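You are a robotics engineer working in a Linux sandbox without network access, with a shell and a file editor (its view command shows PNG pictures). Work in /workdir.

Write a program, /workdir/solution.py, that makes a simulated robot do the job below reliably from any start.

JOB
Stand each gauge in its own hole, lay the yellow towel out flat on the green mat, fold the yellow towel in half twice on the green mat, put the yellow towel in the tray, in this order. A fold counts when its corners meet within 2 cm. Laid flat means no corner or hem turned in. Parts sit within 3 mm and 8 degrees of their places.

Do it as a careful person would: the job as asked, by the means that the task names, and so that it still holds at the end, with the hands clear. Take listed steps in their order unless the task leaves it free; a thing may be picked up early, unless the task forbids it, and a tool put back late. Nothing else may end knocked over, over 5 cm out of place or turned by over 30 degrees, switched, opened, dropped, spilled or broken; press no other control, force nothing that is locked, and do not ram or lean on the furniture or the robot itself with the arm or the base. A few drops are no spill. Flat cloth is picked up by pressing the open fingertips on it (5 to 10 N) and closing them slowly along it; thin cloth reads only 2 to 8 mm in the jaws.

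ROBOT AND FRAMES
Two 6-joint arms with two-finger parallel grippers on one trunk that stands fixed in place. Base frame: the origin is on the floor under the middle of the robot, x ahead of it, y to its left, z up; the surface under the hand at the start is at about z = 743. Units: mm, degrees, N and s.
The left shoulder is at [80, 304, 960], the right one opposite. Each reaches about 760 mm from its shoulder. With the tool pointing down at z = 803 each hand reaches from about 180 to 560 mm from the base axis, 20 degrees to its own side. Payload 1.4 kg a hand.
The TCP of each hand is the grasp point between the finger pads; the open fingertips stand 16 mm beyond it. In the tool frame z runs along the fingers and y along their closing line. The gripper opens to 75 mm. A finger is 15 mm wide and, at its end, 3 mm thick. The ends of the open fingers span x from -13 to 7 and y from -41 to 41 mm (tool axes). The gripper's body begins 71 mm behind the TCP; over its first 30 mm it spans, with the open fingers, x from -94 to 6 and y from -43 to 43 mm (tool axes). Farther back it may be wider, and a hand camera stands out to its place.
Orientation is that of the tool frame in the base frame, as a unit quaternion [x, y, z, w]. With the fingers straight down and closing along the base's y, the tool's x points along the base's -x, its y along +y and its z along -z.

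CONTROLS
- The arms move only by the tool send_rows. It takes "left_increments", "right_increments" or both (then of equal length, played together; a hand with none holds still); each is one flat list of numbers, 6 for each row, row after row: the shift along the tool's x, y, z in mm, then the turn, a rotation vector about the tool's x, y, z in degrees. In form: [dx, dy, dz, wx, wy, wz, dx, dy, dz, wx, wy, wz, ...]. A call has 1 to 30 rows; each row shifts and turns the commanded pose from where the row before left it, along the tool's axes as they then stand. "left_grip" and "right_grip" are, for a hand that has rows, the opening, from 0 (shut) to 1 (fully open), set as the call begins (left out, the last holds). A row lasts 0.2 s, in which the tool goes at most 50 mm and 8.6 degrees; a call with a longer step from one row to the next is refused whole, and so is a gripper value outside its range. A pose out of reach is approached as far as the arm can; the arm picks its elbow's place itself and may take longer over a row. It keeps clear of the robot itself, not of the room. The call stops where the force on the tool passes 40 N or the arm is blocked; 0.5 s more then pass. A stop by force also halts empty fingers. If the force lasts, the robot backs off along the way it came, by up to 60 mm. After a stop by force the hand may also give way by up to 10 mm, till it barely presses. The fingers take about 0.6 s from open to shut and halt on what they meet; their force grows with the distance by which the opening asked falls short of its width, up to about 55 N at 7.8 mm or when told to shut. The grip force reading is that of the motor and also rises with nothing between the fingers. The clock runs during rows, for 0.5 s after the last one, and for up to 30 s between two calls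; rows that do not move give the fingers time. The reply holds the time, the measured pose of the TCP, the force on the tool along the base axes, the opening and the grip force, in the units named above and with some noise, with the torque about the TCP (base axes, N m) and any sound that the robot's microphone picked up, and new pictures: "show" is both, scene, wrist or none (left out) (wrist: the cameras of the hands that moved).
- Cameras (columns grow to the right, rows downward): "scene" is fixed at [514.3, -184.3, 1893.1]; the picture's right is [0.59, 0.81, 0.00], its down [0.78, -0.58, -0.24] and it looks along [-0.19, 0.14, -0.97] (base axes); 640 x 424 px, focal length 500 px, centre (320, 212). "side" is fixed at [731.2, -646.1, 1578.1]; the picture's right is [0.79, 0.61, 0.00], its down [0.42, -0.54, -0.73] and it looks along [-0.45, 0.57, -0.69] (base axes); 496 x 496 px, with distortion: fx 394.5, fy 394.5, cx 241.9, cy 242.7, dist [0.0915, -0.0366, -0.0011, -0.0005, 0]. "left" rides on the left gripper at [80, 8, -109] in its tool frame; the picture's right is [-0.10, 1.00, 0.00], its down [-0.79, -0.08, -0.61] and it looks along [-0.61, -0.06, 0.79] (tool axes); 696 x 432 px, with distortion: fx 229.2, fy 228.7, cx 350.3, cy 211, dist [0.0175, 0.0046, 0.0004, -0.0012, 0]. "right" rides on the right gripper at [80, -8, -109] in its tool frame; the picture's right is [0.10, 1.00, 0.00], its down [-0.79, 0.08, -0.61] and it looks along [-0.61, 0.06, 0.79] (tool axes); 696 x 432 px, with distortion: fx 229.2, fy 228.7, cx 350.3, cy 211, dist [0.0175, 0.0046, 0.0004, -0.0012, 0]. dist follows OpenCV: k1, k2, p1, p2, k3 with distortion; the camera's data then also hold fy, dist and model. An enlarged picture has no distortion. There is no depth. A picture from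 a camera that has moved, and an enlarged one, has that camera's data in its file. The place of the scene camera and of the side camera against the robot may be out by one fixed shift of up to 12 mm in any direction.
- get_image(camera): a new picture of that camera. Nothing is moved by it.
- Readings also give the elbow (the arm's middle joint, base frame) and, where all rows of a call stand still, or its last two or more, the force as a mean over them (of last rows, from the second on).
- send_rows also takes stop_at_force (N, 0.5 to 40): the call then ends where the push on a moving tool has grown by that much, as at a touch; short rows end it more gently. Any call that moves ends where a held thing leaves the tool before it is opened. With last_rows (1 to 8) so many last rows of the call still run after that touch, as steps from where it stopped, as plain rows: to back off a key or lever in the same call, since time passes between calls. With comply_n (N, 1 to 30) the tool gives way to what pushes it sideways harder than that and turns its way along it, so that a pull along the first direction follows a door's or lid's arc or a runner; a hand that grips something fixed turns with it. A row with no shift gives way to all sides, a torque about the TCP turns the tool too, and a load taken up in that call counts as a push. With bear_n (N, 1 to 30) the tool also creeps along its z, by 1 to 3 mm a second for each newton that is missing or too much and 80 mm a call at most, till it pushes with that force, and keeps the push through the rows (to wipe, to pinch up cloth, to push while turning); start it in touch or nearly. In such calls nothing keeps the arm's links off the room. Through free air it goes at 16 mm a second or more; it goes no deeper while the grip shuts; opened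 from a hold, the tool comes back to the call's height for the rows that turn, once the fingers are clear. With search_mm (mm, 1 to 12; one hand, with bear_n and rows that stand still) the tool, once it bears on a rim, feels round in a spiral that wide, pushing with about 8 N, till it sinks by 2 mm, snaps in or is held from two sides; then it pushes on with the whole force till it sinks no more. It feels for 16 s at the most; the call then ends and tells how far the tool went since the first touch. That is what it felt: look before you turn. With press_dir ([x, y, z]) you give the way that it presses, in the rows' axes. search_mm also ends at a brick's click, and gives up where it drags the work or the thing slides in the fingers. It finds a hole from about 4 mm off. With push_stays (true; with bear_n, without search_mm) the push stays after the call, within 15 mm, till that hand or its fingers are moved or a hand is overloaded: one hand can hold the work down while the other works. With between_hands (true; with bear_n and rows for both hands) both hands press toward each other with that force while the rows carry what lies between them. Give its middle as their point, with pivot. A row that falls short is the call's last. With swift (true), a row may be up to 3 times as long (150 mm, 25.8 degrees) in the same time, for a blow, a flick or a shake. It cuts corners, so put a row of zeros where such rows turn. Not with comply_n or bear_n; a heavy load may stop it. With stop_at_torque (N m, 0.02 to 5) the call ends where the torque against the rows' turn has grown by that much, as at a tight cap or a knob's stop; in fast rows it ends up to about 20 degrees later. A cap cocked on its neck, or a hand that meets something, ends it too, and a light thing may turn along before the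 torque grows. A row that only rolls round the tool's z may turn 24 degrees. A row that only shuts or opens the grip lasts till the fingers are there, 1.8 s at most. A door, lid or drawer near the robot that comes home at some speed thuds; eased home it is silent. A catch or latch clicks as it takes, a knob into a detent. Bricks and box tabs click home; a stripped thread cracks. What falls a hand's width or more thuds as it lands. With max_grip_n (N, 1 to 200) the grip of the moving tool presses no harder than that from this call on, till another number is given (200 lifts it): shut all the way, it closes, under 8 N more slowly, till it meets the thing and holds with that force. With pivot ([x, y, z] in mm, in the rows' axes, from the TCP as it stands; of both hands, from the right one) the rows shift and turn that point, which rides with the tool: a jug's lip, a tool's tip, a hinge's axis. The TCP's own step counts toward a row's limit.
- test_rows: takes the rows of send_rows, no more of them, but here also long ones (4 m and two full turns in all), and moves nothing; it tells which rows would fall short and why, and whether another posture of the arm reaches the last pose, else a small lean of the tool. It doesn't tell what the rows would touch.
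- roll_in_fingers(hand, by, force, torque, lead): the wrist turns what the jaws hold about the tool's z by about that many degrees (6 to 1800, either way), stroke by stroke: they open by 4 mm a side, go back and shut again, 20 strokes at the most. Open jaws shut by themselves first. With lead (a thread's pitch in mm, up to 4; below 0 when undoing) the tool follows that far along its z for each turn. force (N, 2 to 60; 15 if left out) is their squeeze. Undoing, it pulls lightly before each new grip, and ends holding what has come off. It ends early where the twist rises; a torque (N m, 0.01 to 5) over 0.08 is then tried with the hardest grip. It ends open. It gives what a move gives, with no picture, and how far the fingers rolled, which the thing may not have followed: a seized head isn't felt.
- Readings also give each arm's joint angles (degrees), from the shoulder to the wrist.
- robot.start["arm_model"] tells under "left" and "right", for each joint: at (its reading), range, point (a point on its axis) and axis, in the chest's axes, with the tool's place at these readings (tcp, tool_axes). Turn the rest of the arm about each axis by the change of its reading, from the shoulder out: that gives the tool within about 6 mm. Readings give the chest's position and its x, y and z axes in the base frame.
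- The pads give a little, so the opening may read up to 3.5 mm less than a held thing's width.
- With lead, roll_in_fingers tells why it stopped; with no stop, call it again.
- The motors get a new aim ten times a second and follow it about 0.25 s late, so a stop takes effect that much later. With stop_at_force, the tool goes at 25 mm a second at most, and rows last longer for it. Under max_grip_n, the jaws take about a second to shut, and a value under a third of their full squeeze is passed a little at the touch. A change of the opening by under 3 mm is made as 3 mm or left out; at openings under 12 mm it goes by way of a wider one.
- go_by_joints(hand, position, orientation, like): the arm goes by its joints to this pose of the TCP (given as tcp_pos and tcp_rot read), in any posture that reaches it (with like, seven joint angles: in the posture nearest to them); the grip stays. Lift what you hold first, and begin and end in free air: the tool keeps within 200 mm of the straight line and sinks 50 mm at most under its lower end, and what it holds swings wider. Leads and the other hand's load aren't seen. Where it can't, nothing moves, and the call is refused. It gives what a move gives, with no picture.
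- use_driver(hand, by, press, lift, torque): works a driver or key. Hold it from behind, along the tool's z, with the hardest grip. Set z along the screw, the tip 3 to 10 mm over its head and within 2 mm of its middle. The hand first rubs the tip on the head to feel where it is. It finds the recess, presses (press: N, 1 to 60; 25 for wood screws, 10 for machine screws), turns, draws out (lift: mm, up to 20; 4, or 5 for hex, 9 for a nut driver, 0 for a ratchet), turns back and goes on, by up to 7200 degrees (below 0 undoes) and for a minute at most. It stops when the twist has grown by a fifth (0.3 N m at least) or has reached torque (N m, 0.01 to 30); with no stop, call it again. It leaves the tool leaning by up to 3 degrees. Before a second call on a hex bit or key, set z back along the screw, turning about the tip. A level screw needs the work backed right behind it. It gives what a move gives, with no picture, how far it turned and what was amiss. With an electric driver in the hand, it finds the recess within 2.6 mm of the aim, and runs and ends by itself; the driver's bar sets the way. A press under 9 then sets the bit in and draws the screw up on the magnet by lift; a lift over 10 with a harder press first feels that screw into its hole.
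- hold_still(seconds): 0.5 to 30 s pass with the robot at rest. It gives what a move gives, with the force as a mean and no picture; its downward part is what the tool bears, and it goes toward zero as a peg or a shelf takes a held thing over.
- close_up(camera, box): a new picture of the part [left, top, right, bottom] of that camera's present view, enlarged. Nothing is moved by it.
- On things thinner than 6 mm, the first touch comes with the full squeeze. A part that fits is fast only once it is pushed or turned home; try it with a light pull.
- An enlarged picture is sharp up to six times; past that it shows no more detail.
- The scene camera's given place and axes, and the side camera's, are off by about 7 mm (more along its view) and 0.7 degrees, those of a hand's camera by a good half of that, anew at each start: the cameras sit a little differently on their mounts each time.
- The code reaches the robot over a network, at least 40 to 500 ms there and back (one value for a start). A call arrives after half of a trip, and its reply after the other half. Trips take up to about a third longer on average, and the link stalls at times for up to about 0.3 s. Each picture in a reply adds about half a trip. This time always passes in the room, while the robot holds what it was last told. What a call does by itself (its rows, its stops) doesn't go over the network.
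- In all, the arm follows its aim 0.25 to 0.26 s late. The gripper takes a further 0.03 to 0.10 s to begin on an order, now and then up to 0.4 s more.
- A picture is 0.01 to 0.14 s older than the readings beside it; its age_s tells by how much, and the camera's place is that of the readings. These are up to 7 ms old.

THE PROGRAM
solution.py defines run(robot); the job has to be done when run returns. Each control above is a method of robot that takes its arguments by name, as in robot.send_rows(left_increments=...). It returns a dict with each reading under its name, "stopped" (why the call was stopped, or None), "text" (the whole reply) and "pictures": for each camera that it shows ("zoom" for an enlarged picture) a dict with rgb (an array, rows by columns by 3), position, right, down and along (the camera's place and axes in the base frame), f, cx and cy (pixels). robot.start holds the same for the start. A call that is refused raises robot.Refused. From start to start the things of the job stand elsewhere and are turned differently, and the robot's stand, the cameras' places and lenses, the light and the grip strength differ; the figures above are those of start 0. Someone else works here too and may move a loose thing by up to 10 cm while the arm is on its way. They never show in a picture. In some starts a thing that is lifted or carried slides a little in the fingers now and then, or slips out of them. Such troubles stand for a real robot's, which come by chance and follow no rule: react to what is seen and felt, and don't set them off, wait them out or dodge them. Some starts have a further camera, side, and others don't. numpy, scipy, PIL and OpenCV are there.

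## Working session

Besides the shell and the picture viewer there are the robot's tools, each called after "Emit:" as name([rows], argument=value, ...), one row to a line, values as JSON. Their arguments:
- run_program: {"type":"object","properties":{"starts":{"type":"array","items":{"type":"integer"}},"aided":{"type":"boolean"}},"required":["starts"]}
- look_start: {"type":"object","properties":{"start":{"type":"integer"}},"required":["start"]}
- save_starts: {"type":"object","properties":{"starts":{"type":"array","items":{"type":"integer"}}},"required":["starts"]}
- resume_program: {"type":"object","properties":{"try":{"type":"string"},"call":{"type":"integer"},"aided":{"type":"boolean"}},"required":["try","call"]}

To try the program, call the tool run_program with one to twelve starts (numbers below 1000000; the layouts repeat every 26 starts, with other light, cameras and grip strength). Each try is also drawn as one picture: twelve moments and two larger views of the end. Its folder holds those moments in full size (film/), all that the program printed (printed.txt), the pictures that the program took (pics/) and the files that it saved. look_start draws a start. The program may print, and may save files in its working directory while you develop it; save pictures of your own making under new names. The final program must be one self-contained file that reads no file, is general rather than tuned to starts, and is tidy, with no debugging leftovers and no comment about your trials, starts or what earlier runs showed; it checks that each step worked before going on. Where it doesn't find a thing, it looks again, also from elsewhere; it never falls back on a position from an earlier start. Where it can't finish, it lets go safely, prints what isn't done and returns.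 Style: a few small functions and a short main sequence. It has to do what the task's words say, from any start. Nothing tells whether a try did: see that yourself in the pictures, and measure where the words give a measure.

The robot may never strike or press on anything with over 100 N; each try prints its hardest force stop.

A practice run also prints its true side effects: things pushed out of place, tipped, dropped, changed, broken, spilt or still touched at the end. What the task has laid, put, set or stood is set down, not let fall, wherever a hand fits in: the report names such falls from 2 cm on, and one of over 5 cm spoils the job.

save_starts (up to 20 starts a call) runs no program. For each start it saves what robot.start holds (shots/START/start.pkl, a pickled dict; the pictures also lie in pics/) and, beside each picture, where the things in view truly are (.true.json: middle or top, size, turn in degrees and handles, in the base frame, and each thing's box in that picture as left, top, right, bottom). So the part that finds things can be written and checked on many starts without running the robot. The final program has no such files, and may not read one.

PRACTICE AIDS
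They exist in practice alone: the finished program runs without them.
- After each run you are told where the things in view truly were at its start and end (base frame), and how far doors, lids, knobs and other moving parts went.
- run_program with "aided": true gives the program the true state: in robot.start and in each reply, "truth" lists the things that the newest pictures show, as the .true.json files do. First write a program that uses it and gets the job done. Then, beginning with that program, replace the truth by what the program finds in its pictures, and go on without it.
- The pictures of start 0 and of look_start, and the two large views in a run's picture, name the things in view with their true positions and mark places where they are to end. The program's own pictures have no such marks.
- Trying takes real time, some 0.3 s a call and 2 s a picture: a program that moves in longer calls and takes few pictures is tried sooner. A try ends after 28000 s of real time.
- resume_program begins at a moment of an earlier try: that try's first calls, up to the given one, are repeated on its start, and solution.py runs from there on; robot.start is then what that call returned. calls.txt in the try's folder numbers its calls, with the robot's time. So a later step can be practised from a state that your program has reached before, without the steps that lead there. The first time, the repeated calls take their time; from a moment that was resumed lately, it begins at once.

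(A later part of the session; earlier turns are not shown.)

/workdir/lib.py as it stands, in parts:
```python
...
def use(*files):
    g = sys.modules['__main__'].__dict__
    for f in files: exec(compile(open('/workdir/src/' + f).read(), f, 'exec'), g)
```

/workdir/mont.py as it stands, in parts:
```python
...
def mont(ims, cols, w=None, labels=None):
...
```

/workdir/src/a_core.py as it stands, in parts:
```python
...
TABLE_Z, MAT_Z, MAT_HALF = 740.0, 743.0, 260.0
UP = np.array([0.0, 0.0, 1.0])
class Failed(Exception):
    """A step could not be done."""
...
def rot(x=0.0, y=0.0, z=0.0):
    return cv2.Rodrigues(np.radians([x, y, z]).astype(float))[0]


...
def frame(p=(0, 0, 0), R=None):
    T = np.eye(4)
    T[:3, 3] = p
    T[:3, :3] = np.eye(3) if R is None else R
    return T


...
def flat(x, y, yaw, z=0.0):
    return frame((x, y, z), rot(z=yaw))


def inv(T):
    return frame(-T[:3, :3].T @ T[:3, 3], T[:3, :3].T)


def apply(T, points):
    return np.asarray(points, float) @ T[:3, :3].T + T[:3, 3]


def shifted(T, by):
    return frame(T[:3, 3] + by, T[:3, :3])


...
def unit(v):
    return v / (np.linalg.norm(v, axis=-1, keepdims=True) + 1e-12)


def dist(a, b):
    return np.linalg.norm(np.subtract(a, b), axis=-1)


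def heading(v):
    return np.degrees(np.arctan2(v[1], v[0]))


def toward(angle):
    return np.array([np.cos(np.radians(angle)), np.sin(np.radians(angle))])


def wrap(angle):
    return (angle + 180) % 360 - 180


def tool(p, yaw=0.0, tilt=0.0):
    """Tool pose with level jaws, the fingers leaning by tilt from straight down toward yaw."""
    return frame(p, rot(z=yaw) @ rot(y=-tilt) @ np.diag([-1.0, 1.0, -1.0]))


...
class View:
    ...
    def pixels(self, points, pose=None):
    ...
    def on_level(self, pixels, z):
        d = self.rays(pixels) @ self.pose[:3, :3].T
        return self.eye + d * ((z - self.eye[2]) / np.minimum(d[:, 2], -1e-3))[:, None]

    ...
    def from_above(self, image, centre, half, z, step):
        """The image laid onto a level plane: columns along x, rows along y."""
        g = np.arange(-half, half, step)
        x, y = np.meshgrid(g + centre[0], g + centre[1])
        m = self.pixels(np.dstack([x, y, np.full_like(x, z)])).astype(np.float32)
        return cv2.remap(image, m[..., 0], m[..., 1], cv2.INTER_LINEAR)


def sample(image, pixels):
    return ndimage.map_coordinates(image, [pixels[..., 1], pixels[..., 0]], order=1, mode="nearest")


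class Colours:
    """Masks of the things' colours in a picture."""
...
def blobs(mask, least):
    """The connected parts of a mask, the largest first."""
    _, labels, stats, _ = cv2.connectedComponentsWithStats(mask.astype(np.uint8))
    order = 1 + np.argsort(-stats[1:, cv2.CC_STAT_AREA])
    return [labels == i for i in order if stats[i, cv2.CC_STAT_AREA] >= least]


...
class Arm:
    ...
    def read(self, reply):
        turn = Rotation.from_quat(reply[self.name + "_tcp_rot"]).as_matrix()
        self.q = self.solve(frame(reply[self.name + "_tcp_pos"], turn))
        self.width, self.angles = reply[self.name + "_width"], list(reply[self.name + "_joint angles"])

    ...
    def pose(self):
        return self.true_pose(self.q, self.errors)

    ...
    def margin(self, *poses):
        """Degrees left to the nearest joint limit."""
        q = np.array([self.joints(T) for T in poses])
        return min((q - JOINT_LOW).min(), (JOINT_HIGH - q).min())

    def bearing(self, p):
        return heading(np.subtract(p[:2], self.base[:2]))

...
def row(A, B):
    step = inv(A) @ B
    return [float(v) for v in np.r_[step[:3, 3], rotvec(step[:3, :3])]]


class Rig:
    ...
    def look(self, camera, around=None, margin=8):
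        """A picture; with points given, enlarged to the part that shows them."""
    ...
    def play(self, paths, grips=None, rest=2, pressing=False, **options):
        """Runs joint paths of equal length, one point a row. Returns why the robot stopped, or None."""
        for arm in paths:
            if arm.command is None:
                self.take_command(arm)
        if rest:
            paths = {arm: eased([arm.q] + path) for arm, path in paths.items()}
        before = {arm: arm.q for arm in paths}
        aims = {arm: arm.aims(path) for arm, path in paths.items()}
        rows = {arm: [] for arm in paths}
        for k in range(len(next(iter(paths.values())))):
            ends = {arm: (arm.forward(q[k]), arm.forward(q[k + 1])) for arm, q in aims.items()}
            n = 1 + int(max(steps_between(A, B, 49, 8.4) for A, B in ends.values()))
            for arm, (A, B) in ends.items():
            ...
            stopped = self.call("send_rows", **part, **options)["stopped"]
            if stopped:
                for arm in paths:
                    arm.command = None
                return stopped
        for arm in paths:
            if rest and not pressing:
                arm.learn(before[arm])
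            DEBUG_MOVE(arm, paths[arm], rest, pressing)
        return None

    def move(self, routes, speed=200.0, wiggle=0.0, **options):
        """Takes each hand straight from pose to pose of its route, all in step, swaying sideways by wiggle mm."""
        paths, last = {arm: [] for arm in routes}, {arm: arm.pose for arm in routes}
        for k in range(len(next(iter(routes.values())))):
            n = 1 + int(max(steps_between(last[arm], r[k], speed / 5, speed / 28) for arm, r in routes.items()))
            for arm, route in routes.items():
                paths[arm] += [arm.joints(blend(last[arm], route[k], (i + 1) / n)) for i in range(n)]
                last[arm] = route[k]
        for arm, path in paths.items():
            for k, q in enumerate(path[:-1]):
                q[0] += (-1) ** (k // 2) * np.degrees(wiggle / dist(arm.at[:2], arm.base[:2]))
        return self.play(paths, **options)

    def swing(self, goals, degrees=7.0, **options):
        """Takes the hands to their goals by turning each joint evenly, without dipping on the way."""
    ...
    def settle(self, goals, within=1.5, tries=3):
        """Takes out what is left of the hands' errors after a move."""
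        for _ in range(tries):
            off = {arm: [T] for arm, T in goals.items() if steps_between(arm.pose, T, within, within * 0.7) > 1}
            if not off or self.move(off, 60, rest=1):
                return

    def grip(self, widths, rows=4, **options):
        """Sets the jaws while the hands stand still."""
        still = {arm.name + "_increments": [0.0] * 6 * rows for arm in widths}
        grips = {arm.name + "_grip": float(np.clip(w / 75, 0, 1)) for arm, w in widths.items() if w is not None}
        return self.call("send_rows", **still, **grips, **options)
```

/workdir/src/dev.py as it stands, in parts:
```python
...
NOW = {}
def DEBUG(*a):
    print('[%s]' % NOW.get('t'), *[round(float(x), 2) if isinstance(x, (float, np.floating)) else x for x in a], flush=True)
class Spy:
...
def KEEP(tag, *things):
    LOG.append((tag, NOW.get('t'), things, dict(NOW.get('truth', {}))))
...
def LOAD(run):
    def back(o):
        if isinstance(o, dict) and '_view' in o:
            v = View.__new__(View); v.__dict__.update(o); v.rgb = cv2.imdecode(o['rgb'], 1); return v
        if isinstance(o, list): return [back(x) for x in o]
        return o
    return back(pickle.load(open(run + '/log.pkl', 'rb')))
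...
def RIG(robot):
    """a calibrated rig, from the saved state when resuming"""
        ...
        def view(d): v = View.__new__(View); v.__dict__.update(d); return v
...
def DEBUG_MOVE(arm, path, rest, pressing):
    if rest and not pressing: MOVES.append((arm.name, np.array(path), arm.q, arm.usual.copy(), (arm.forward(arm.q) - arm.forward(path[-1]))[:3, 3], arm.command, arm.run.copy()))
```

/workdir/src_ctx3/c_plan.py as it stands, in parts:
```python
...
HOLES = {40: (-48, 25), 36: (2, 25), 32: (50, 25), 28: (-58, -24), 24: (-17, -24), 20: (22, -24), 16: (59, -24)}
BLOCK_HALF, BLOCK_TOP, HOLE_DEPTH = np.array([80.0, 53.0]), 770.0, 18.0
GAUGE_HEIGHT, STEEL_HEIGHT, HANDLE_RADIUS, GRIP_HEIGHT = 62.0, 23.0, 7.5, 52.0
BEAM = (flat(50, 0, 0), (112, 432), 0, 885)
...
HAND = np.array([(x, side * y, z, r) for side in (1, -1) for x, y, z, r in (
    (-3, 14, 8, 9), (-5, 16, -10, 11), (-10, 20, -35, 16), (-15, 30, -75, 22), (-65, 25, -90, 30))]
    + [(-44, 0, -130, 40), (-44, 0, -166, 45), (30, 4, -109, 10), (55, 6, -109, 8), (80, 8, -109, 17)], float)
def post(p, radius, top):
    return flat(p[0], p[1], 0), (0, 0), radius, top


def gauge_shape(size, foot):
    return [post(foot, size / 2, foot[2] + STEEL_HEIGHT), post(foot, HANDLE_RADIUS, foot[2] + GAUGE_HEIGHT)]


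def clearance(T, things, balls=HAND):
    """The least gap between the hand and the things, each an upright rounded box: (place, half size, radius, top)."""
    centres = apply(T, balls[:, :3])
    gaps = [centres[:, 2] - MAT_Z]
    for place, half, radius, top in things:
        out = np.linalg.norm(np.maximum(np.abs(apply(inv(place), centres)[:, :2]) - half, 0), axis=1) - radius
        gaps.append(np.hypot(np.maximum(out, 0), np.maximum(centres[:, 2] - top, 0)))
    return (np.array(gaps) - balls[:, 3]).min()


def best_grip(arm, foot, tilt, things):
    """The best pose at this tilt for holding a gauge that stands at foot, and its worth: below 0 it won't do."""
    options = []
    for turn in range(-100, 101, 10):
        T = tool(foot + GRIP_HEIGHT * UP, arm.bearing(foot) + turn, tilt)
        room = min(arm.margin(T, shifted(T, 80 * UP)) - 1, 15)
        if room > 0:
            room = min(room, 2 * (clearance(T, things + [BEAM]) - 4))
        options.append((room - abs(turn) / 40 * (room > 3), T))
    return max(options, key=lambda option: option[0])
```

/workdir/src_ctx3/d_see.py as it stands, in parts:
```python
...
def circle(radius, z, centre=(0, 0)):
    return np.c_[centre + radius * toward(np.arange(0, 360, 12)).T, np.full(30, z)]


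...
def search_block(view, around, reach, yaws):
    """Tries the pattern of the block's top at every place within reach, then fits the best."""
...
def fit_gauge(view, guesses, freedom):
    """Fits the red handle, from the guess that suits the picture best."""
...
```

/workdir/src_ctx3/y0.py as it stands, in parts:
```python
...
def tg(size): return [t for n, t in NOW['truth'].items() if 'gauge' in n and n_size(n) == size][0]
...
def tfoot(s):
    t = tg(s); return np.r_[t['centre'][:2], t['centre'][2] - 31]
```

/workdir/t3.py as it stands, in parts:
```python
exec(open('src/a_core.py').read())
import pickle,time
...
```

Emit:
run_program(starts=[0,7], aided=true)

```text
start 0: the program ran to its end; ended at 167 s after 86 calls; force stops 0; side effects: none; picture: runs/020_start0/film.png
truly, at the start (base frame, mm): oak block middle [548.0, 361.0, 755.0], turned 20.0 degrees; sixteen millimetre gauge middle [419.0, 350.0, 771.0], turned -100.0 degrees; twenty millimetre gauge middle [217.0, 445.0, 771.0], turned -179.0 degrees; twenty-four millimetre gauge middle [217.0, 301.0, 771.0], turned 148.0 degrees; twenty-eight millimetre gauge middle [251.0, 512.0, 771.0], turned 42.0 degrees; thirty-two millimetre gauge middle [412.0, 299.0, 771.0], turned -82.0 degrees; thirty-six millimetre gauge middle [451.0, 498.0, 771.0], turned 126.0 degrees; forty millimetre gauge middle [282.0, 368.0, 771.0], turned -151.0 degrees; yellow towel middle [333.0, -134.0, 763.0], its own corners [[322.0, -191.0, 744.0], [372.0, -224.0, 790.0], [435.0, -115.0, 744.0], [260.0, -10.0, 744.0]], 29% lying open; green mat top [455.0, 0.0, 743.0], turned -90.0 degrees; tray top [370.0, -385.0, 744.0], turned -90.0 degrees
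truly, at the end (base frame, mm): oak block middle [548.0, 361.0, 755.0], turned 20.0 degrees; sixteen millimetre gauge middle [419.0, 350.0, 771.0], turned -100.0 degrees; twenty millimetre gauge middle [217.0, 445.0, 771.0], turned -179.0 degrees; twenty-four millimetre gauge middle [217.0, 301.0, 771.0], turned 148.0 degrees; twenty-eight millimetre gauge middle [251.0, 512.0, 771.0], turned 42.0 degrees; thirty-two millimetre gauge middle [412.0, 299.0, 771.0], turned -82.0 degrees; thirty-six millimetre gauge middle [451.0, 498.0, 771.0], turned 126.0 degrees; forty millimetre gauge middle [282.0, 368.0, 771.0], turned -151.0 degrees; yellow towel middle [333.0, -134.0, 763.0], its own corners [[322.0, -191.0, 744.0], [372.0, -224.0, 790.0], [435.0, -115.0, 744.0], [260.0, -10.0, 744.0]], 29% lying open; green mat top [455.0, 0.0, 743.0], turned -90.0 degrees; tray top [370.0, -385.0, 744.0], turned -90.0 degrees; tray middle [370.0, -385.0, 755.0], turned -90.0 degrees
real 181 cpu 1

start 7: the program ran to its end; ended at 172 s after 86 calls; force stops 0; side effects: none; picture: runs/020_start7/film.png
truly, at the start (base frame, mm): oak block middle [613.0, 405.0, 755.0], turned 13.0 degrees; sixteen millimetre gauge middle [356.0, 399.0, 771.0], turned 4.0 degrees; twenty millimetre gauge middle [457.0, 529.0, 771.0], turned -146.0 degrees; twenty-four millimetre gauge middle [474.0, 462.0, 771.0], turned 29.0 degrees; twenty-eight millimetre gauge middle [400.0, 371.0, 771.0], turned 151.0 degrees; thirty-two millimetre gauge middle [360.0, 500.0, 771.0], turned -91.0 degrees; thirty-six millimetre gauge middle [525.0, 589.0, 771.0], turned 156.0 degrees; forty millimetre gauge middle [330.0, 564.0, 771.0], turned -46.0 degrees; yellow towel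 middle [376.0, -97.0, 762.0], its own corners [[378.0, -144.0, 744.0], [473.0, -140.0, 744.0], [461.0, -54.0, 744.0], [324.0, 23.0, 744.0]], 31% lying open; green mat top [555.0, 50.0, 743.0], turned -90.0 degrees; tray top [470.0, -335.0, 744.0], turned -90.0 degrees
truly, at the end (base frame, mm): oak block middle [613.0, 405.0, 755.0], turned 13.0 degrees; sixteen millimetre gauge middle [356.0, 399.0, 771.0], turned 4.0 degrees; twenty millimetre gauge middle [457.0, 529.0, 771.0], turned -146.0 degrees; twenty-four millimetre gauge middle [474.0, 462.0, 771.0], turned 29.0 degrees; twenty-eight millimetre gauge middle [400.0, 371.0, 771.0], turned 151.0 degrees; thirty-two millimetre gauge middle [360.0, 500.0, 771.0], turned -91.0 degrees; thirty-six millimetre gauge middle [525.0, 589.0, 771.0], turned 156.0 degrees; forty millimetre gauge middle [330.0, 564.0, 771.0], turned -46.0 degrees; yellow towel middle [376.0, -97.0, 762.0], its own corners [[378.0, -144.0, 744.0], [473.0, -140.0, 744.0], [461.0, -54.0, 744.0], [324.0, 23.0, 744.0]], 31% lying open; green mat top [555.0, 50.0, 743.0], turned -90.0 degrees; tray top [470.0, -335.0, 744.0], turned -90.0 degrees; tray middle [470.0, -335.0, 755.0], turned -90.0 degrees
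real 189 cpu 1
```

```bash
cd /workdir; cat > mv2.py <<'EOF'
import pickle,sys,glob,numpy as np
np.set_printoptions(precision=2,suppress=True,linewidth=200)
for f in sorted(glob.glob('runs/%s_start*/moves.pkl'%sys.argv[1])):
    M=pickle.load(open(f,'rb'))
    for name in ('left','right'):
        A=[m for m in M if m[0]==name]
        for k in range(6):
            B=A[k::6]; e=np.array([m[4] for m in B]); n=np.linalg.norm(e,axis=1)
            print(f[5:16],name,k,'pct',np.percentile(n,[50,80,100]),'xyz',np.sqrt((e**2).mean(0)),'joint rms',np.sqrt(np.mean([(m[2]-m[1][-1])**2 for m in B],0)), 'along', np.mean([(m[2]-m[1][-1])*np.sign(m[6]) for m in B],0))
        print('usual',A[-1][3].ravel())
EOF
python3 mv2.py 020
```

```text
020_start0/ left 0 pct [1.6  2.54 4.69] xyz [1.39 1.01 1.34] joint rms [0.12 0.21 0.43 0.3  0.28 0.18] along [ 0.02  0.06 -0.12 -0.14 -0.17 -0.07]
020_start0/ left 1 pct [1.32 2.17 3.29] xyz [0.89 0.71 1.34] joint rms [0.09 0.14 0.23 0.27 0.2  0.19] along [ 0.04 -0.04  0.05  0.08 -0.04  0.09]
020_start0/ left 2 pct [1.33 2.09 2.58] xyz [0.87 1.08 0.79] joint rms [0.12 0.12 0.17 0.27 0.17 0.14] along [-0.04  0.02  0.07  0.15  0.09 -0.01]
020_start0/ left 3 pct [1.19 1.52 2.13] xyz [0.63 0.73 0.69] joint rms [0.08 0.09 0.18 0.19 0.14 0.15] along [ 0.02  0.02 -0.   -0.02  0.01  0.05]
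020_start0/ left 4 pct [1.31 1.92 3.15] xyz [1.   0.83 1.04] joint rms [0.12 0.11 0.39 0.32 0.13 0.12] along [-0.01 -0.05 -0.2  -0.   -0.01  0.02]
020_start0/ left 5 pct [1.44 2.42 4.2 ] xyz [1.4  0.76 1.28] joint rms [0.1  0.15 0.32 0.22 0.12 0.12] along [-0.02 -0.01  0.03  0.   -0.01 -0.01]
usual [-0.13  0.32 -0.57  0.26 -0.24 -0.18  0.08  0.23 -0.67  0.76  0.26  0.18]
020_start0/ right 0 pct [1.53 2.28 2.98] xyz [1.05 0.84 1.24] joint rms [0.13 0.19 0.32 0.31 0.22 0.18] along [-0.09  0.07  0.04 -0.12 -0.05 -0.09]
020_start0/ right 1 pct [1.5  1.9  2.67] xyz [0.97 0.57 1.2 ] joint rms [0.08 0.13 0.25 0.26 0.13 0.11] along [ 0.04 -0.07 -0.06  0.11  0.03  0.06]
020_start0/ right 2 pct [1.59 1.91 2.8 ] xyz [0.69 0.91 1.14] joint rms [0.09 0.13 0.27 0.24 0.17 0.18] along [-0.02 -0.   -0.02  0.1  -0.05 -0.03]
020_start0/ right 3 pct [0.96 1.92 2.87] xyz [0.75 1.02 0.78] joint rms [0.11 0.13 0.28 0.25 0.09 0.14] along [ 0.04  0.04  0.09  0.05 -0.02  0.02]
020_start0/ right 4 pct [1.55 2.25 3.23] xyz [0.9  1.18 0.98] joint rms [0.17 0.22 0.29 0.27 0.17 0.17] along [-0.03 -0.01 -0.04 -0.19 -0.04 -0.07]
020_start0/ right 5 pct [1.55 2.11 5.06] xyz [1.18 0.74 1.52] joint rms [0.11 0.22 0.35 0.22 0.17 0.2 ] along [-0.06 -0.04 -0.05 -0.09  0.06 -0.06]
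usual [ 0.15 -0.22  0.37  0.35 -0.38  0.01 -0.02 -0.33  0.07  0.05  0.52  0.03]
020_start7/ left 0 pct [1.94 2.63 3.42] xyz [1.17 0.89 1.54] joint rms [0.12 0.23 0.26 0.16 0.19 0.17] along [-0.08  0.14 -0.04 -0.09 -0.13 -0.06]
020_start7/ left 1 pct [1.46 1.88 2.16] xyz [0.64 0.56 1.24] joint rms [0.1  0.24 0.23 0.21 0.17 0.13] along [ 0.   -0.13 -0.06 -0.05  0.06  0.1 ]
020_start7/ left 2 pct [1.77 2.26 2.63] xyz [0.86 1.04 1.22] joint rms [0.16 0.16 0.25 0.28 0.14 0.1 ] along [-0.05  0.01  0.07  0.12 -0.02  0.01]
020_start7/ left 3 pct [1.49 2.21 4.26] xyz [1.08 0.78 1.63] joint rms [0.08 0.14 0.29 0.22 0.09 0.13] along [0.01 0.04 0.13 0.03 0.01 0.08]
020_start7/ left 4 pct [1.77 2.33 2.57] xyz [1.34 1.06 0.6 ] joint rms [0.18 0.19 0.32 0.36 0.13 0.18] along [-0.06 -0.05 -0.2  -0.18  0.07 -0.07]
020_start7/ left 5 pct [1.29 2.08 3.9 ] xyz [0.98 1.24 0.82] joint rms [0.15 0.21 0.44 0.34 0.14 0.18] along [-0.   -0.02 -0.01 -0.    0.04 -0.02]
usual [-0.37  0.11  0.14  0.19 -0.06 -0.04 -0.22 -0.08 -0.12 -0.13  0.22  0.13]
020_start7/ right 0 pct [1.62 3.2  3.88] xyz [1.31 1.01 1.51] joint rms [0.11 0.23 0.34 0.25 0.35 0.19] along [-0.08  0.06 -0.06 -0.01 -0.19 -0.08]
020_start7/ right 1 pct [1.33 1.91 3.  ] xyz [0.82 0.76 1.1 ] joint rms [0.09 0.17 0.26 0.27 0.12 0.1 ] along [ 0.07 -0.07 -0.12 -0.08 -0.    0.05]
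020_start7/ right 2 pct [1.51 2.01 2.42] xyz [0.66 0.84 1.23] joint rms [0.13 0.12 0.22 0.21 0.13 0.08] along [-0.02  0.01  0.11  0.11 -0.    0.02]
020_start7/ right 3 pct [1.27 1.51 3.56] xyz [0.86 0.92 0.89] joint rms [0.09 0.15 0.26 0.22 0.09 0.05] along [ 0.02  0.03  0.16  0.12 -0.01 -0.02]
020_start7/ right 4 pct [1.61 2.12 4.95] xyz [1.44 1.01 1.06] joint rms [0.15 0.17 0.31 0.39 0.13 0.15] along [-0.05 -0.02  0.03 -0.   -0.01 -0.01]
020_start7/ right 5 pct [1.07 1.92 2.73] xyz [0.69 1.06 0.71] joint rms [0.13 0.14 0.22 0.29 0.13 0.24] along [ 0.   -0.04 -0.02 -0.11 -0.02 -0.02]
usual [ 0.03 -0.02 -0.01 -0.06 -0.35  0.04  0.06  0.04 -0.07  0.25  0.36 -0.09]
```

```bash
cd /workdir; cat > t23.py <<'EOF'
from lib import *
use('a_core.py','c_plan.py','d_see.py','dev.py','y0.py')
from mont import mont
ims=[];lab=[]
for run in ('015_start0','015_start4','015_start10'):
    for tag,t,th,T in LOAD('runs/'+run):
        NOW['truth']=T
        if tag=='gauge':
            v=[x for x in th if isinstance(x,View)][0]; s=[x for x in th if isinstance(x,int)][0]
            foot=tfoot(s)
            G,share=fit_gauge(v,[frame(foot+(x,y,0)) for x in range(-12,13,3) for y in range(-12,13,3)],(5,5,1.5,0.3,0.3))
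            top=apply(G,[0,0,62])
            im=v.from_above(v.rgb,top,9,top[2],0.125)[::-1]
            M=cv2.getRotationMatrix2D((72,72),-tg(s)['yaw'],1)
            ims.append(cv2.warpAffine(im,M,(144,144))[:,:,::-1]);lab.append('%d %.1f'%(s,share))
cv2.imwrite('v/a.png',mont(ims,7,144,lab))
print(len(ims))
EOF
python3 t23.py; python3 show.py v/b.png 3 420 survey : 015_start0 015_start4 015_start10
```

```text
23
```

View /workdir/v/a.png

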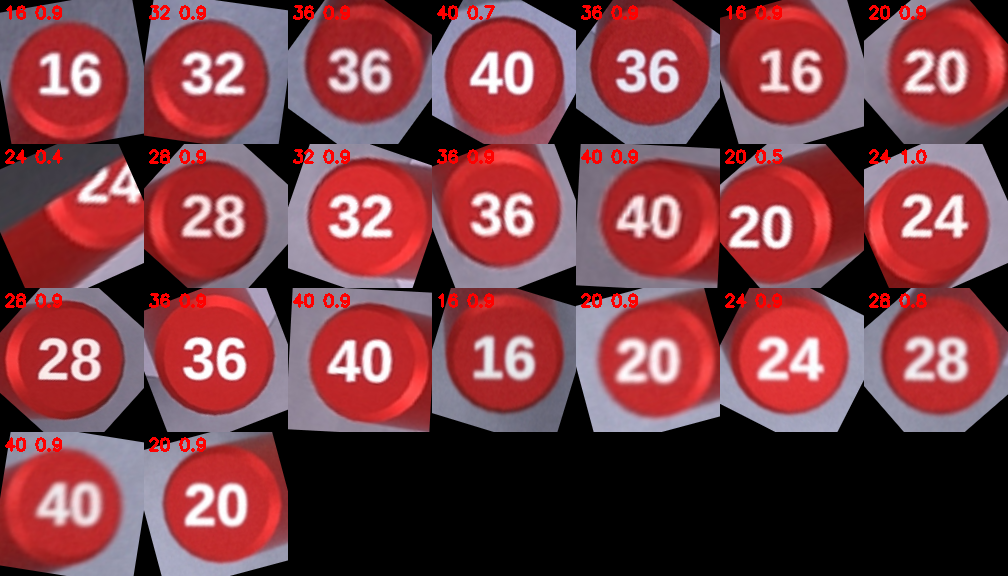

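View /workdir/v/b.png

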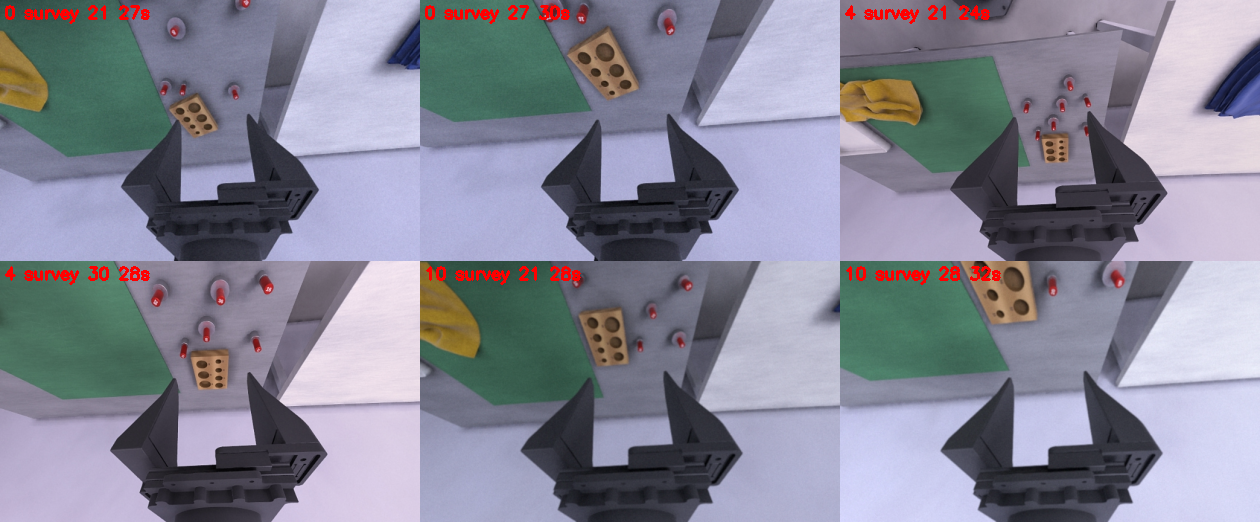

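```bash
cd /workdir; cat >> src/d_see.py <<'EOF'


# The strokes of the digits: points on a grid that is 6 wide and 9 high.
DIGITS = {"0": "30 11 03 06 18 39 58 66 63 51 30", "1": "02 30 39 09 69", "2": "02 11 30 51 62 54 17 09 69",
          "3": "02 11 30 51 62 53 34 55 67 58 39 18 07", "4": "59 50 40 06 07 67",
          "6": "51 30 11 03 06 18 39 58 66 54 34 05", "8": "34 13 02 11 30 51 62 53 15 07 18 39 58 67 55 34"}


def label(size):
    """The number on a gauge's top, five pixels to the millimetre."""
    image = np.zeros((350, 480), np.float32)
    for left, digit in zip((74, 278), str(size)):
        points = np.array([[int(c) for c in point] for point in DIGITS[digit].split()])
        cv2.polylines(image, [np.int32(points * (21.5, 23) + (left, 72))], False, 1, 44)
    return cv2.GaussianBlur(cv2.resize(image, (48, 35), interpolation=cv2.INTER_AREA), (0, 0), 0.9)


def read_number(view, G):
    """How well each size matches the number on this gauge."""
    grid = np.dstack(np.meshgrid(np.arange(-7, 7, 0.2), np.arange(6, -6, -0.2), GAUGE_HEIGHT))
    green, labels = view.rgb[..., 1].astype(np.float32), [label(size) for size in HOLES]
    tops = [sample(green, view.pixels(apply(G @ flat(0, 0, yaw), grid))) for yaw in range(0, 360, 6)]
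    return np.array([max(cv2.matchTemplate(top, label, cv2.TM_CCOEFF_NORMED).max() for top in tops) for label in labels])
EOF
cat > t23.py <<'EOF'
from lib import *
use('a_core.py','c_plan.py','d_see.py','dev.py','y0.py')
from mont import mont
np.set_printoptions(precision=2)
for run in ('015_start0','015_start4','015_start10'):
    for tag,t,th,T in LOAD('runs/'+run):
        NOW['truth']=T
        if tag=='gauge':
            v=[x for x in th if isinstance(x,View)][0]; s=[x for x in th if isinstance(x,int)][0]
            foot=tfoot(s)
            G,share=fit_gauge(v,[frame(foot+(x,y,0)) for x in range(-12,13,3) for y in range(-12,13,3)],(5,5,1.5,0.3,0.3))
            t0=time.time(); sc=read_number(v,G); k=list(HOLES).index(s)
            print(s,round(share,2),sc,'%.2f margin %.2f'%(sc[k],sc[k]-np.delete(sc,k).max()),G[:3,3]-foot, round(time.time()-t0,2))
cv2.imwrite('v/a.png',mont([cv2.cvtColor(np.uint8(label(s)*255),8) for s in HOLES],7,144))
EOF
python3 t23.py
```

```text
16 0.87 [0.67 0.74 0.66 0.75 0.64 0.71 0.91] 0.91 margin 0.15 [-2.89  2.76  1.76] 0.17
32 0.89 [0.58 0.66 0.87 0.73 0.59 0.67 0.65] 0.87 margin 0.14 [-3.01  2.86  1.6 ] 0.16
36 0.89 [0.66 0.86 0.74 0.78 0.66 0.76 0.73] 0.86 margin 0.08 [-1.62  1.79  1.84] 0.16
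40 0.72 [0.9  0.69 0.65 0.62 0.55 0.69 0.61] 0.90 margin 0.21 [-1.21  2.41  0.58] 0.16
36 0.86 [0.63 0.84 0.73 0.77 0.64 0.74 0.71] 0.84 margin 0.08 [ 2.13 -0.24  0.88] 0.16
16 0.87 [0.65 0.73 0.65 0.73 0.62 0.69 0.91] 0.91 margin 0.18 [-1.67  1.69  1.47] 0.16
20 0.93 [0.68 0.72 0.72 0.83 0.73 0.91 0.7 ] 0.91 margin 0.08 [-4.21  0.73  0.66] 0.16
24 0.44 [0.29 0.3  0.28 0.35 0.43 0.3  0.34] 0.43 margin 0.08 [-6.46 -1.04  0.32] 0.16
28 0.92 [0.58 0.71 0.72 0.88 0.74 0.81 0.71] 0.88 margin 0.07 [-4.21  2.43  1.88] 0.16
32 0.86 [0.56 0.63 0.87 0.71 0.57 0.63 0.62] 0.87 margin 0.16 [-2.19  2.24  1.58] 0.16
36 0.89 [0.65 0.86 0.73 0.77 0.64 0.75 0.72] 0.86 margin 0.08 [-2.2   1.85  1.54] 0.16
40 0.92 [0.93 0.71 0.67 0.63 0.57 0.7  0.63] 0.93 margin 0.22 [-3.61  0.78  1.81] 0.16
20 0.54 [0.51 0.45 0.42 0.46 0.39 0.52 0.48] 0.52 margin 0.02 [-1.86  0.11  0.55] 0.16
24 0.95 [0.53 0.59 0.62 0.74 0.91 0.72 0.61] 0.91 margin 0.17 [ 5.2  -0.04  0.  ] 0.16
28 0.9 [0.54 0.67 0.68 0.84 0.69 0.77 0.66] 0.84 margin 0.07 [1.89 0.39 0.91] 0.16
36 0.87 [0.62 0.83 0.71 0.75 0.62 0.73 0.69] 0.83 margin 0.08 [3.42 0.23 0.35] 0.17
40 0.91 [0.9  0.68 0.64 0.62 0.55 0.69 0.61] 0.90 margin 0.22 [ 2.69 -0.92  0.82] 0.16
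16 0.86 [0.66 0.75 0.67 0.75 0.65 0.72 0.89] 0.89 margin 0.14 [-4.14 -0.01  0.54] 0.17
20 0.92 [0.69 0.73 0.72 0.83 0.74 0.89 0.72] 0.89 margin 0.06 [-4.85 -1.89  1.47] 0.16
24 0.87 [0.57 0.66 0.68 0.79 0.92 0.75 0.67] 0.92 margin 0.13 [-2.07 -1.39  1.09] 0.16
28 0.84 [0.6  0.73 0.73 0.87 0.74 0.81 0.72] 0.87 margin 0.07 [-3.63 -1.31  1.38] 0.17
40 0.93 [0.9  0.71 0.66 0.67 0.6  0.69 0.65] 0.90 margin 0.18 [-3.82 -3.06  1.69] 0.17
20 0.87 [0.69 0.71 0.71 0.82 0.72 0.91 0.7 ] 0.91 margin 0.09 [-1.4   0.05  0.86] 0.17
```

```bash
cd /workdir; python3 - <<'EOF'
s=open('src/a_core.py').read()
s=s.replace('''                for arm in paths:
                    arm.command = None
                return stopped
''','''                for arm in paths:
                    arm.command = None
                raise Failed(stopped)
''')
s=s.replace('''            DEBUG_MOVE(arm, paths[arm], rest, pressing)
        return None
''','''            DEBUG_MOVE(arm, paths[arm], rest, pressing)
''')
s=s.replace('''one point a row. Returns why the robot stopped, or None."""''','''one point a row."""''')
s=s.replace("        return self.play(paths, **options)","        self.play(paths, **options)")
s=s.replace('''            if not off or self.move(off, 60, rest=1):
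                return
''','''            if off:
                self.move(off, 60, rest=1)
''')
open('src/a_core.py','w').write(s)
s=open('src/c_plan.py').read()
a=s.index("def gauge_shape")
s=s[:a]+'''def clearance(T, things, balls=HAND):
    """The least gap between the hand and the things, each an upright rounded box: (place, half size, radius, top)."""
    centres = apply(T, balls[:, :3])
    gaps = [centres[:, 2] - TABLE_Z]
    for place, half, radius, top in things:
        out = np.linalg.norm(np.maximum(np.abs(apply(inv(place), centres)[:, :2]) - half, 0), axis=1) - radius
        gaps.append(np.hypot(np.maximum(out, 0), np.maximum(centres[:, 2] - top, 0)))
    return (np.array(gaps) - balls[:, 3]).min()


def best_grip(arm, foot, tilt, things):
    """The best pose at this tilt for holding a gauge that stands at foot, and its worth: below 0 it won't do."""
    options = []
    for turn in range(-100, 101, 10):
        T = tool(foot + GRIP_HEIGHT * UP, arm.bearing(foot) + turn, tilt)
        room = min(arm.margin(T, shifted(T, 80 * UP)) - 1, 15)
        if room > 0:
            room = min(room, 2 * (clearance(T, things + [BEAM]) - 4))
        options.append((room - abs(turn) / 40 * (room > 3), T))
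    return max(options, key=lambda option: option[0])
'''
open('src/c_plan.py','w').write(s)
EOF
cat > src/e_gauges.py <<'EOF'


# ---------------------------------------------------------------- the gauges

class Bench:
    """What is known of the block and the gauges: the pose of the block's top, and of each gauge's foot."""

    def __init__(self):
        self.block, self.gauges = None, {}

    def hole(self, size, depth=0.0):
        return apply(self.block, np.r_[HOLES[size], -depth])

    def seated(self, size):
        return dist(self.gauges[size][:3, 3], self.hole(size, HOLE_DEPTH)) < 5

    def things(self, but=None):
        things = [(self.block, BLOCK_HALF, 0, BLOCK_TOP)]
        for size, G in self.gauges.items():
            if size != but:
                things += [post(apply(G, z * UP), radius, apply(G, z * UP)[2] + radius * np.hypot(*G[2, :2]))
                           for z, radius in ((STEEL_HEIGHT, size / 2), (GAUGE_HEIGHT, HANDLE_RADIUS))]
        return things


def column(p, radius, low, high):
    return np.vstack([circle(radius, z, p[:2]) for z in (low, high)])


def spread(G, reach, step):
    return [shifted(G, (x, y, 0)) for x in range(-reach, reach + 1, step) for y in range(-reach, reach + 1, step)]


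def blot(mask, view, G):
    """Takes a gauge's handle out of a mask."""
    hull = cv2.convexHull(np.int32(view.pixels(apply(G, column(np.zeros(2), 11, 19, 66)))))
    return mask & (cv2.fillConvexPoly(np.zeros(mask.shape, np.uint8), hull, 1) == 0)


def over_bench(rig, view, mask):
    """The parts of a mask that lie over the table to the left of the mat's middle, each with its place."""
    for part in blobs(mask, 20):
        p = view.on_level(np.argwhere(part).mean(0)[::-1], TABLE_Z + 45)[0]
        if abs(p[0] - rig.mat[0]) < MAT_HALF + 80 and 50 < p[1] - rig.mat[1] < 750:
            yield part, p


def find_block(rig, view):
    for _, p in list(over_bench(rig, view, ndimage.binary_opening(Colours(view.rgb).oak)))[:3]:
        zoom = rig.look("left", column(p, 125, BLOCK_TOP, BLOCK_TOP))
        block, share = search_block(zoom, p, 70, range(0, 360, 4))
        KEEP('block', zoom, block); OUT('block', share, block[:3, 3], heading(block[:, 0]), TRUE_BLOCK(block))
        if share > 0.42:
            return block


def on_its_support(view, G, bench):
    """The gauge moved along the line of sight to where it can stand: in a hole, on the block or on the table."""
    def foot(z):
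        return view.on_level(view.pixels(apply(G, GRIP_HEIGHT * UP)), z + GRIP_HEIGHT)[0] - GRIP_HEIGHT * UP

    for size in HOLES:
        if dist(foot(BLOCK_TOP - HOLE_DEPTH), bench.hole(size, HOLE_DEPTH)) < 4:
            return frame(bench.hole(size, HOLE_DEPTH))
    if (np.abs(apply(inv(bench.block), foot(TABLE_Z))[:2]) < BLOCK_HALF).all():
        return frame(foot(BLOCK_TOP))
    return frame(foot(TABLE_Z))


def find_gauges(rig, view, bench):
    """Looks closely at each red thing in the view that is not known yet, and reads its number."""
    red = Colours(view.rgb).red
    for G in bench.gauges.values():
        red = blot(red, view, G)
    while True:
        part, p = next(over_bench(rig, view, red), (None, None))
        if part is None:
            return
        zoom = rig.look("left", column(p, 30, TABLE_Z + 10, TABLE_Z + 85))
        G, share = fit_gauge(zoom, spread(flat(p[0], p[1], 0, TABLE_Z), 24, 3), (5, 5, 6, 0.3, 0.3))
        scores = read_number(zoom, G)
        size = list(HOLES)[scores.argmax()]
        KEEP('gauge', size, zoom, G)
        OUT('gauge', size, share, scores.max(), G[:3, 3], TRUE_GAUGE(size, on_its_support(zoom, G, bench)))
        left = blot(red, view, G)
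        red = left if share > 0.5 and (left & part).sum() < part.sum() - 10 else red & ~part
        if share > 0.4 and scores.max() > 0.76 and size not in bench.gauges:
            bench.gauges[size] = on_its_support(zoom, G, bench)


def survey(rig):
    """Looks over the bench from one place after another till the block and all the gauges are found."""
    bench, arm = Bench(), rig.left
    near, middle = rig.mat[0] - MAT_HALF, rig.mat[1] + 430
    for x, y, z, yaw, tilt in 2 * ((90, 0, 1030, 0, 0), (190, 0, 1000, 0, 20), (130, -120, 980, 35, 15),
                                   (130, 100, 980, -30, 15), (250, -20, 960, 0, 35)):
        rig.swing({arm: tool((near + x, middle + y, z), yaw, tilt)}, grips={arm: 75})
        view = rig.look("left")
        KEEP('survey', view)
        if bench.block is None:
            bench.block = find_block(rig, view)
        if bench.block is not None:
            find_gauges(rig, view, bench)
        if len(bench.gauges) == len(HOLES):
            break
    if bench.block is None:
        raise Failed("the block was not found")
    return bench


def plan_grips(arm, bench, size):
    """Poses of one tilt for taking the gauge and for seating it, with their worth."""
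    things, bottom = bench.things(but=size), bench.hole(size, HOLE_DEPTH)
    rim = bench.hole(size) + np.r_[10 * toward(arm.bearing(bottom)), 0]
    options = []
    for tilt in (0, 10, 20, 30, 35, 40, 45, 50, 55, 60, 65):
        (a, take), (b, seat) = (best_grip(arm, p, tilt, things) for p in (bench.gauges[size][:3, 3], bottom))
        worth = min(a, b, best_grip(arm, rim, tilt - 10, things)[0])
        options.append((worth - tilt / 10 * (worth > 3), take, seat))
    return max(options, key=lambda option: option[0])


def take_gauge(rig, size, G, T):
    """Takes the gauge by its handle and lifts it. Gives its pose in the hand."""
    arm = rig.left
    rig.swing({arm: shifted(T, 75 * UP)}, grips={arm: 42})
    view = rig.look("left", column(G[:3, 3], 34, G[2, 3], G[2, 3] + GAUGE_HEIGHT))
    G, share = fit_gauge(view, spread(G, 15, 3), (5, 5, 1.5, 0.3, 0.3))
    KEEP('over', size, view, G); OUT('over', share, TRUE_GAUGE(size, G), read_number(view, G).max())
    if share < 0.4 or list(HOLES)[read_number(view, G).argmax()] != size:
        raise Failed(f"gauge {size} is no longer where it was seen")
    for speed in (100, 40, 40, 40):
        rig.move({arm: [frame(apply(G, GRIP_HEIGHT * UP), T[:3, :3])]}, speed)
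        view = rig.look("left", column(G[:3, 3], 17, G[2, 3] + 20, G[2, 3] + 68))
        guesses = [near for z in (-4, 0, 4) for near in spread(shifted(G, z * UP), 4, 4)]
        G, share = fit_gauge(view, guesses, (2.5, 2.5, 2.5, 0.3, 0.3))
        KEEP('around', size, view, G); OUT(' around', share, TRUE_GAUGE(size, G), 'off', apply(G, GRIP_HEIGHT * UP) - arm.at)
        if share < 0.4:
            raise Failed(f"gauge {size} is not between the fingers")
        if dist(apply(G, GRIP_HEIGHT * UP), arm.at) < 3:
            break
    held = inv(arm.pose) @ G
    held[1, 3] -= apply(held, GRIP_HEIGHT * UP)[1]
    rig.grip({arm: 0}, 1, max_grip_n=200)
    OUT(' width', arm.width)
    if not 11 < arm.width < 17:
        raise Failed(f"the fingers missed gauge {size}")
    rig.move({arm: [shifted(arm.pose, 88 * UP)]}, 150, rest=0)
    return held


def see_gauge_and_hole(rig, bench, size, held):
    """Places the block and the gauge in the hand from one picture. Gives the gauge's pose in the hand."""
    G = rig.left.pose @ held
    view = rig.look("left", np.vstack([column(bench.hole(size), 55, BLOCK_TOP, BLOCK_TOP), apply(G, circle(12, 70))]))
    block, block_share = search_block(view, bench.block[:2, 3], 16, [heading(bench.block[:, 0])])
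    G, share = fit_gauge(view, [G @ frame(-slid * UP) for slid in (0, 4, 8)], (0.4, 0.4, 1.5, 0.2, 0.2))
    KEEP('both', size, view, block, G); OUT('  both', block_share, share, TRUE_BOTH(size, block, G, rig.left), 'moved', (inv(held) @ inv(rig.left.pose) @ G)[:3, 3])
    if block_share < 0.3:
        raise Failed("the block is no longer where it was seen")
    bench.block = block
    return inv(rig.left.pose) @ G


def seat_gauge(rig, bench, size, grasp, yaw):
    """Sets the gauge's leading edge into its hole, feels it forward and stands it up. Tells whether it went in."""
    arm, ahead = rig.left, np.r_[toward(yaw), 0]
    lean = 0.6 * np.degrees(np.arccos(size / (size + 1)))

    def hand(offset, lean):
        axis = unit(bench.block[:3, 2] + np.tan(np.radians(lean)) * ahead)
        side = unit(np.cross(axis, ahead))
        across = unit(np.cross(held[1, :3], UP))
        G = frame(bench.hole(size) + offset, np.c_[np.cross(side, axis), side, axis])
        return G @ flat(0, 0, -heading(across)) @ inv(held)

    held = grasp
    rig.move({arm: [hand(20 * UP - 12 * ahead, lean)]}, 100)
    held = see_gauge_and_hole(rig, bench, size, grasp)
    for k in range(4):
        T = hand(-4 * ahead, lean)
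        sight = unit(apply(T, held[:3, 3]) - apply(T, arm.mount[:3, 3]))
        hover = shifted(T, 2 * UP - 8 * sight)
        off = apply(hover, held[:3, 3]) - apply(arm.pose, held[:3, 3])
        if k and abs(off @ np.cross(UP, ahead)) < 1.5 and np.linalg.norm(off) < 5:
            break
        rig.move({arm: [hover]}, 40)
        held = see_gauge_and_hole(rig, bench, size, grasp)
    rig.move({arm: [hand(-4 * ahead, lean), hand(-4 * ahead - 5 * UP, lean)]}, 15, pressing=True, rest=0)
    rig.move({arm: [hand(4 * ahead - 10 * UP, lean)]}, 4, wiggle=1.2, pressing=True, rest=0)
    rig.move({arm: [hand(ahead - 14 * UP, lean / 3), hand(-23 * UP, 0)]}, 15, wiggle=1.2, pressing=True)
    depth = (bench.hole(size) - apply(arm.pose, held[:3, 3]))[2]
    OUT('RESULT', size, 'depth', depth, 'true', TRUE_DEPTH(size), 'looks', k)
    return depth > 12


def move_gauge(rig, bench, size, take, seat):
    arm = rig.left
    held = take_gauge(rig, size, bench.gauges[size], take)
    rig.swing({arm: shifted(seat, 72 * UP)})
    see_gauge_and_hole(rig, bench, size, held)
    for _ in range(4):
        if seat_gauge(rig, bench, size, held, heading(seat[:, 1]) - 90):
            rig.grip({arm: 30}, 1)
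            rig.move({arm: [shifted(arm.pose, 70 * UP)]}, 150, rest=0)
            bench.gauges[size] = frame(bench.hole(size, HOLE_DEPTH))
            return
        rig.move({arm: [shifted(arm.pose, 25 * UP)]}, 50, rest=0)
    raise Failed(f"gauge {size} would not go into its hole")


def stand_gauges(rig):
    """Stands each gauge in its hole, the farthest hole first, and looks the bench over again after any trouble."""
    arm = rig.left
    for _ in range(6):
        bench = survey(rig)
        loose = [size for size in bench.gauges if not bench.seated(size)]
        OUT('SURVEY', sorted(bench.gauges), 'loose', loose)
        if not loose:
            if len(bench.gauges) == len(HOLES):
                return
            raise Failed("not all the gauges were found")
        try:
            for size in sorted(loose, key=lambda size: -dist(bench.hole(size)[:2], arm.base[:2])):
                worth, take, seat = plan_grips(arm, bench, size)
                OUT('GAUGE', size, 'worth', worth, 'tilt', np.degrees(np.arccos(-take[2, 2])))
                move_gauge(rig, bench, size, take, seat)
        except Failed as trouble:
            DEBUG('TROUBLE', trouble); OUT('TROUBLE', trouble, arm.width, tg(size))
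            KEEP('trouble', size, rig.look('left'))
            if 11 < arm.width < 17:
                raise
            rig.grip({arm: 42}, 1)
            rig.move({arm: [shifted(arm.pose, 70 * UP)]}, 100, rest=0)
    raise Failed("not all the gauges stand in their holes")
EOF
cat > src/y0.py <<'EOF'


NAMES = dict(zip('sixteen twenty twenty-four twenty-eight thirty-two thirty-six forty'.split(), range(16, 41, 4)))
def tg(size): return ([t for n, t in NOW['truth'].items() if 'gauge' in n and NAMES[n.split()[0]] == size] + [None])[0]
def truth_block():
    b = NOW['truth']['oak block']
    return flat(*b['centre'][:2], b['yaw'], 770)
def OUT(*a):
    print('[%s]' % NOW.get('t'), *[round(float(x), 2) if isinstance(x, (float, np.floating)) else x for x in a], file=open('out.txt', 'a'))
def tfoot(s):
    t = tg(s); return np.r_[t['centre'][:2], t['centre'][2] - 31]
def TRUE_BLOCK(B):
    if 'oak block' not in NOW['truth']: return ''
    T = truth_block(); return 'err %s %.1f' % (B[:3, 3] - T[:3, 3], wrap(heading(B[:, 0]) - heading(T[:, 0])))
def TRUE_GAUGE(size, G):
    if not tg(size): return ''
    return 'err %s tilt %s' % (apply(G, 31 * UP) - tg(size)['centre'], tg(size)['tilt'])
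def TRUE_BOTH(size, B, G, arm):
    ax = rot(z=90 - heading(arm.pose[:, 1])); s = 'foot %s lean %s' % (ax @ (G[:3, 3] - apply(B, np.r_[HOLES[size], 0])), np.degrees(ax @ G[:3, 2])[:2])
    if not tg(size): return s
    tr = np.array(tg(size)['centre']) - apply(truth_block(), np.r_[HOLES[size], 0]) - G[:3, 2] * 31
    return s + ' true %s tilt %s' % (ax @ tr, tg(size)['tilt'])
def TRUE_DEPTH(size):
    return 801 - tg(size)['centre'][2] if tg(size) else ''
EOF
cat > src/z3.py <<'EOF'


def main(robot):
    rig = RIG(robot)
    try: stand_gauges(rig); DEBUG('DONE')
    except Failed as e: DEBUG('FAILED', e)
EOF
./build.sh a_core.py b_calib.py c_plan.py d_see.py e_gauges.py dev.py y0.py z3.py
cat > t24.py <<'EOF'
from lib import *
use('a_core.py','c_plan.py','d_see.py','dev.py','y0.py')
# check of the hand() formula
T=tool((400,300,792),25,30); G=flat(400,300,77,740); held=inv(T)@G
ahead=np.r_[toward(-10),0]; axis=UP
side = unit(np.cross(axis, ahead)); across = unit(np.cross(held[1, :3], UP))
H=frame((500,300,770), np.c_[np.cross(side, axis), side, axis])@flat(0,0,-heading(across))@inv(held)
print(H, tool((500,300,822),-10,30))
EOF
python3 t24.py
```

```text
[[ -0.9   0.2   0.5 500. ]
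 [  0.2   1.   -0.1 300. ]
 [ -0.5   0.   -0.9 822. ]
 [  0.    0.    0.    1. ]] [[ -0.9   0.2   0.5 500. ]
 [  0.2   1.   -0.1 300. ]
 [ -0.5   0.   -0.9 822. ]
 [  0.    0.    0.    1. ]]
```

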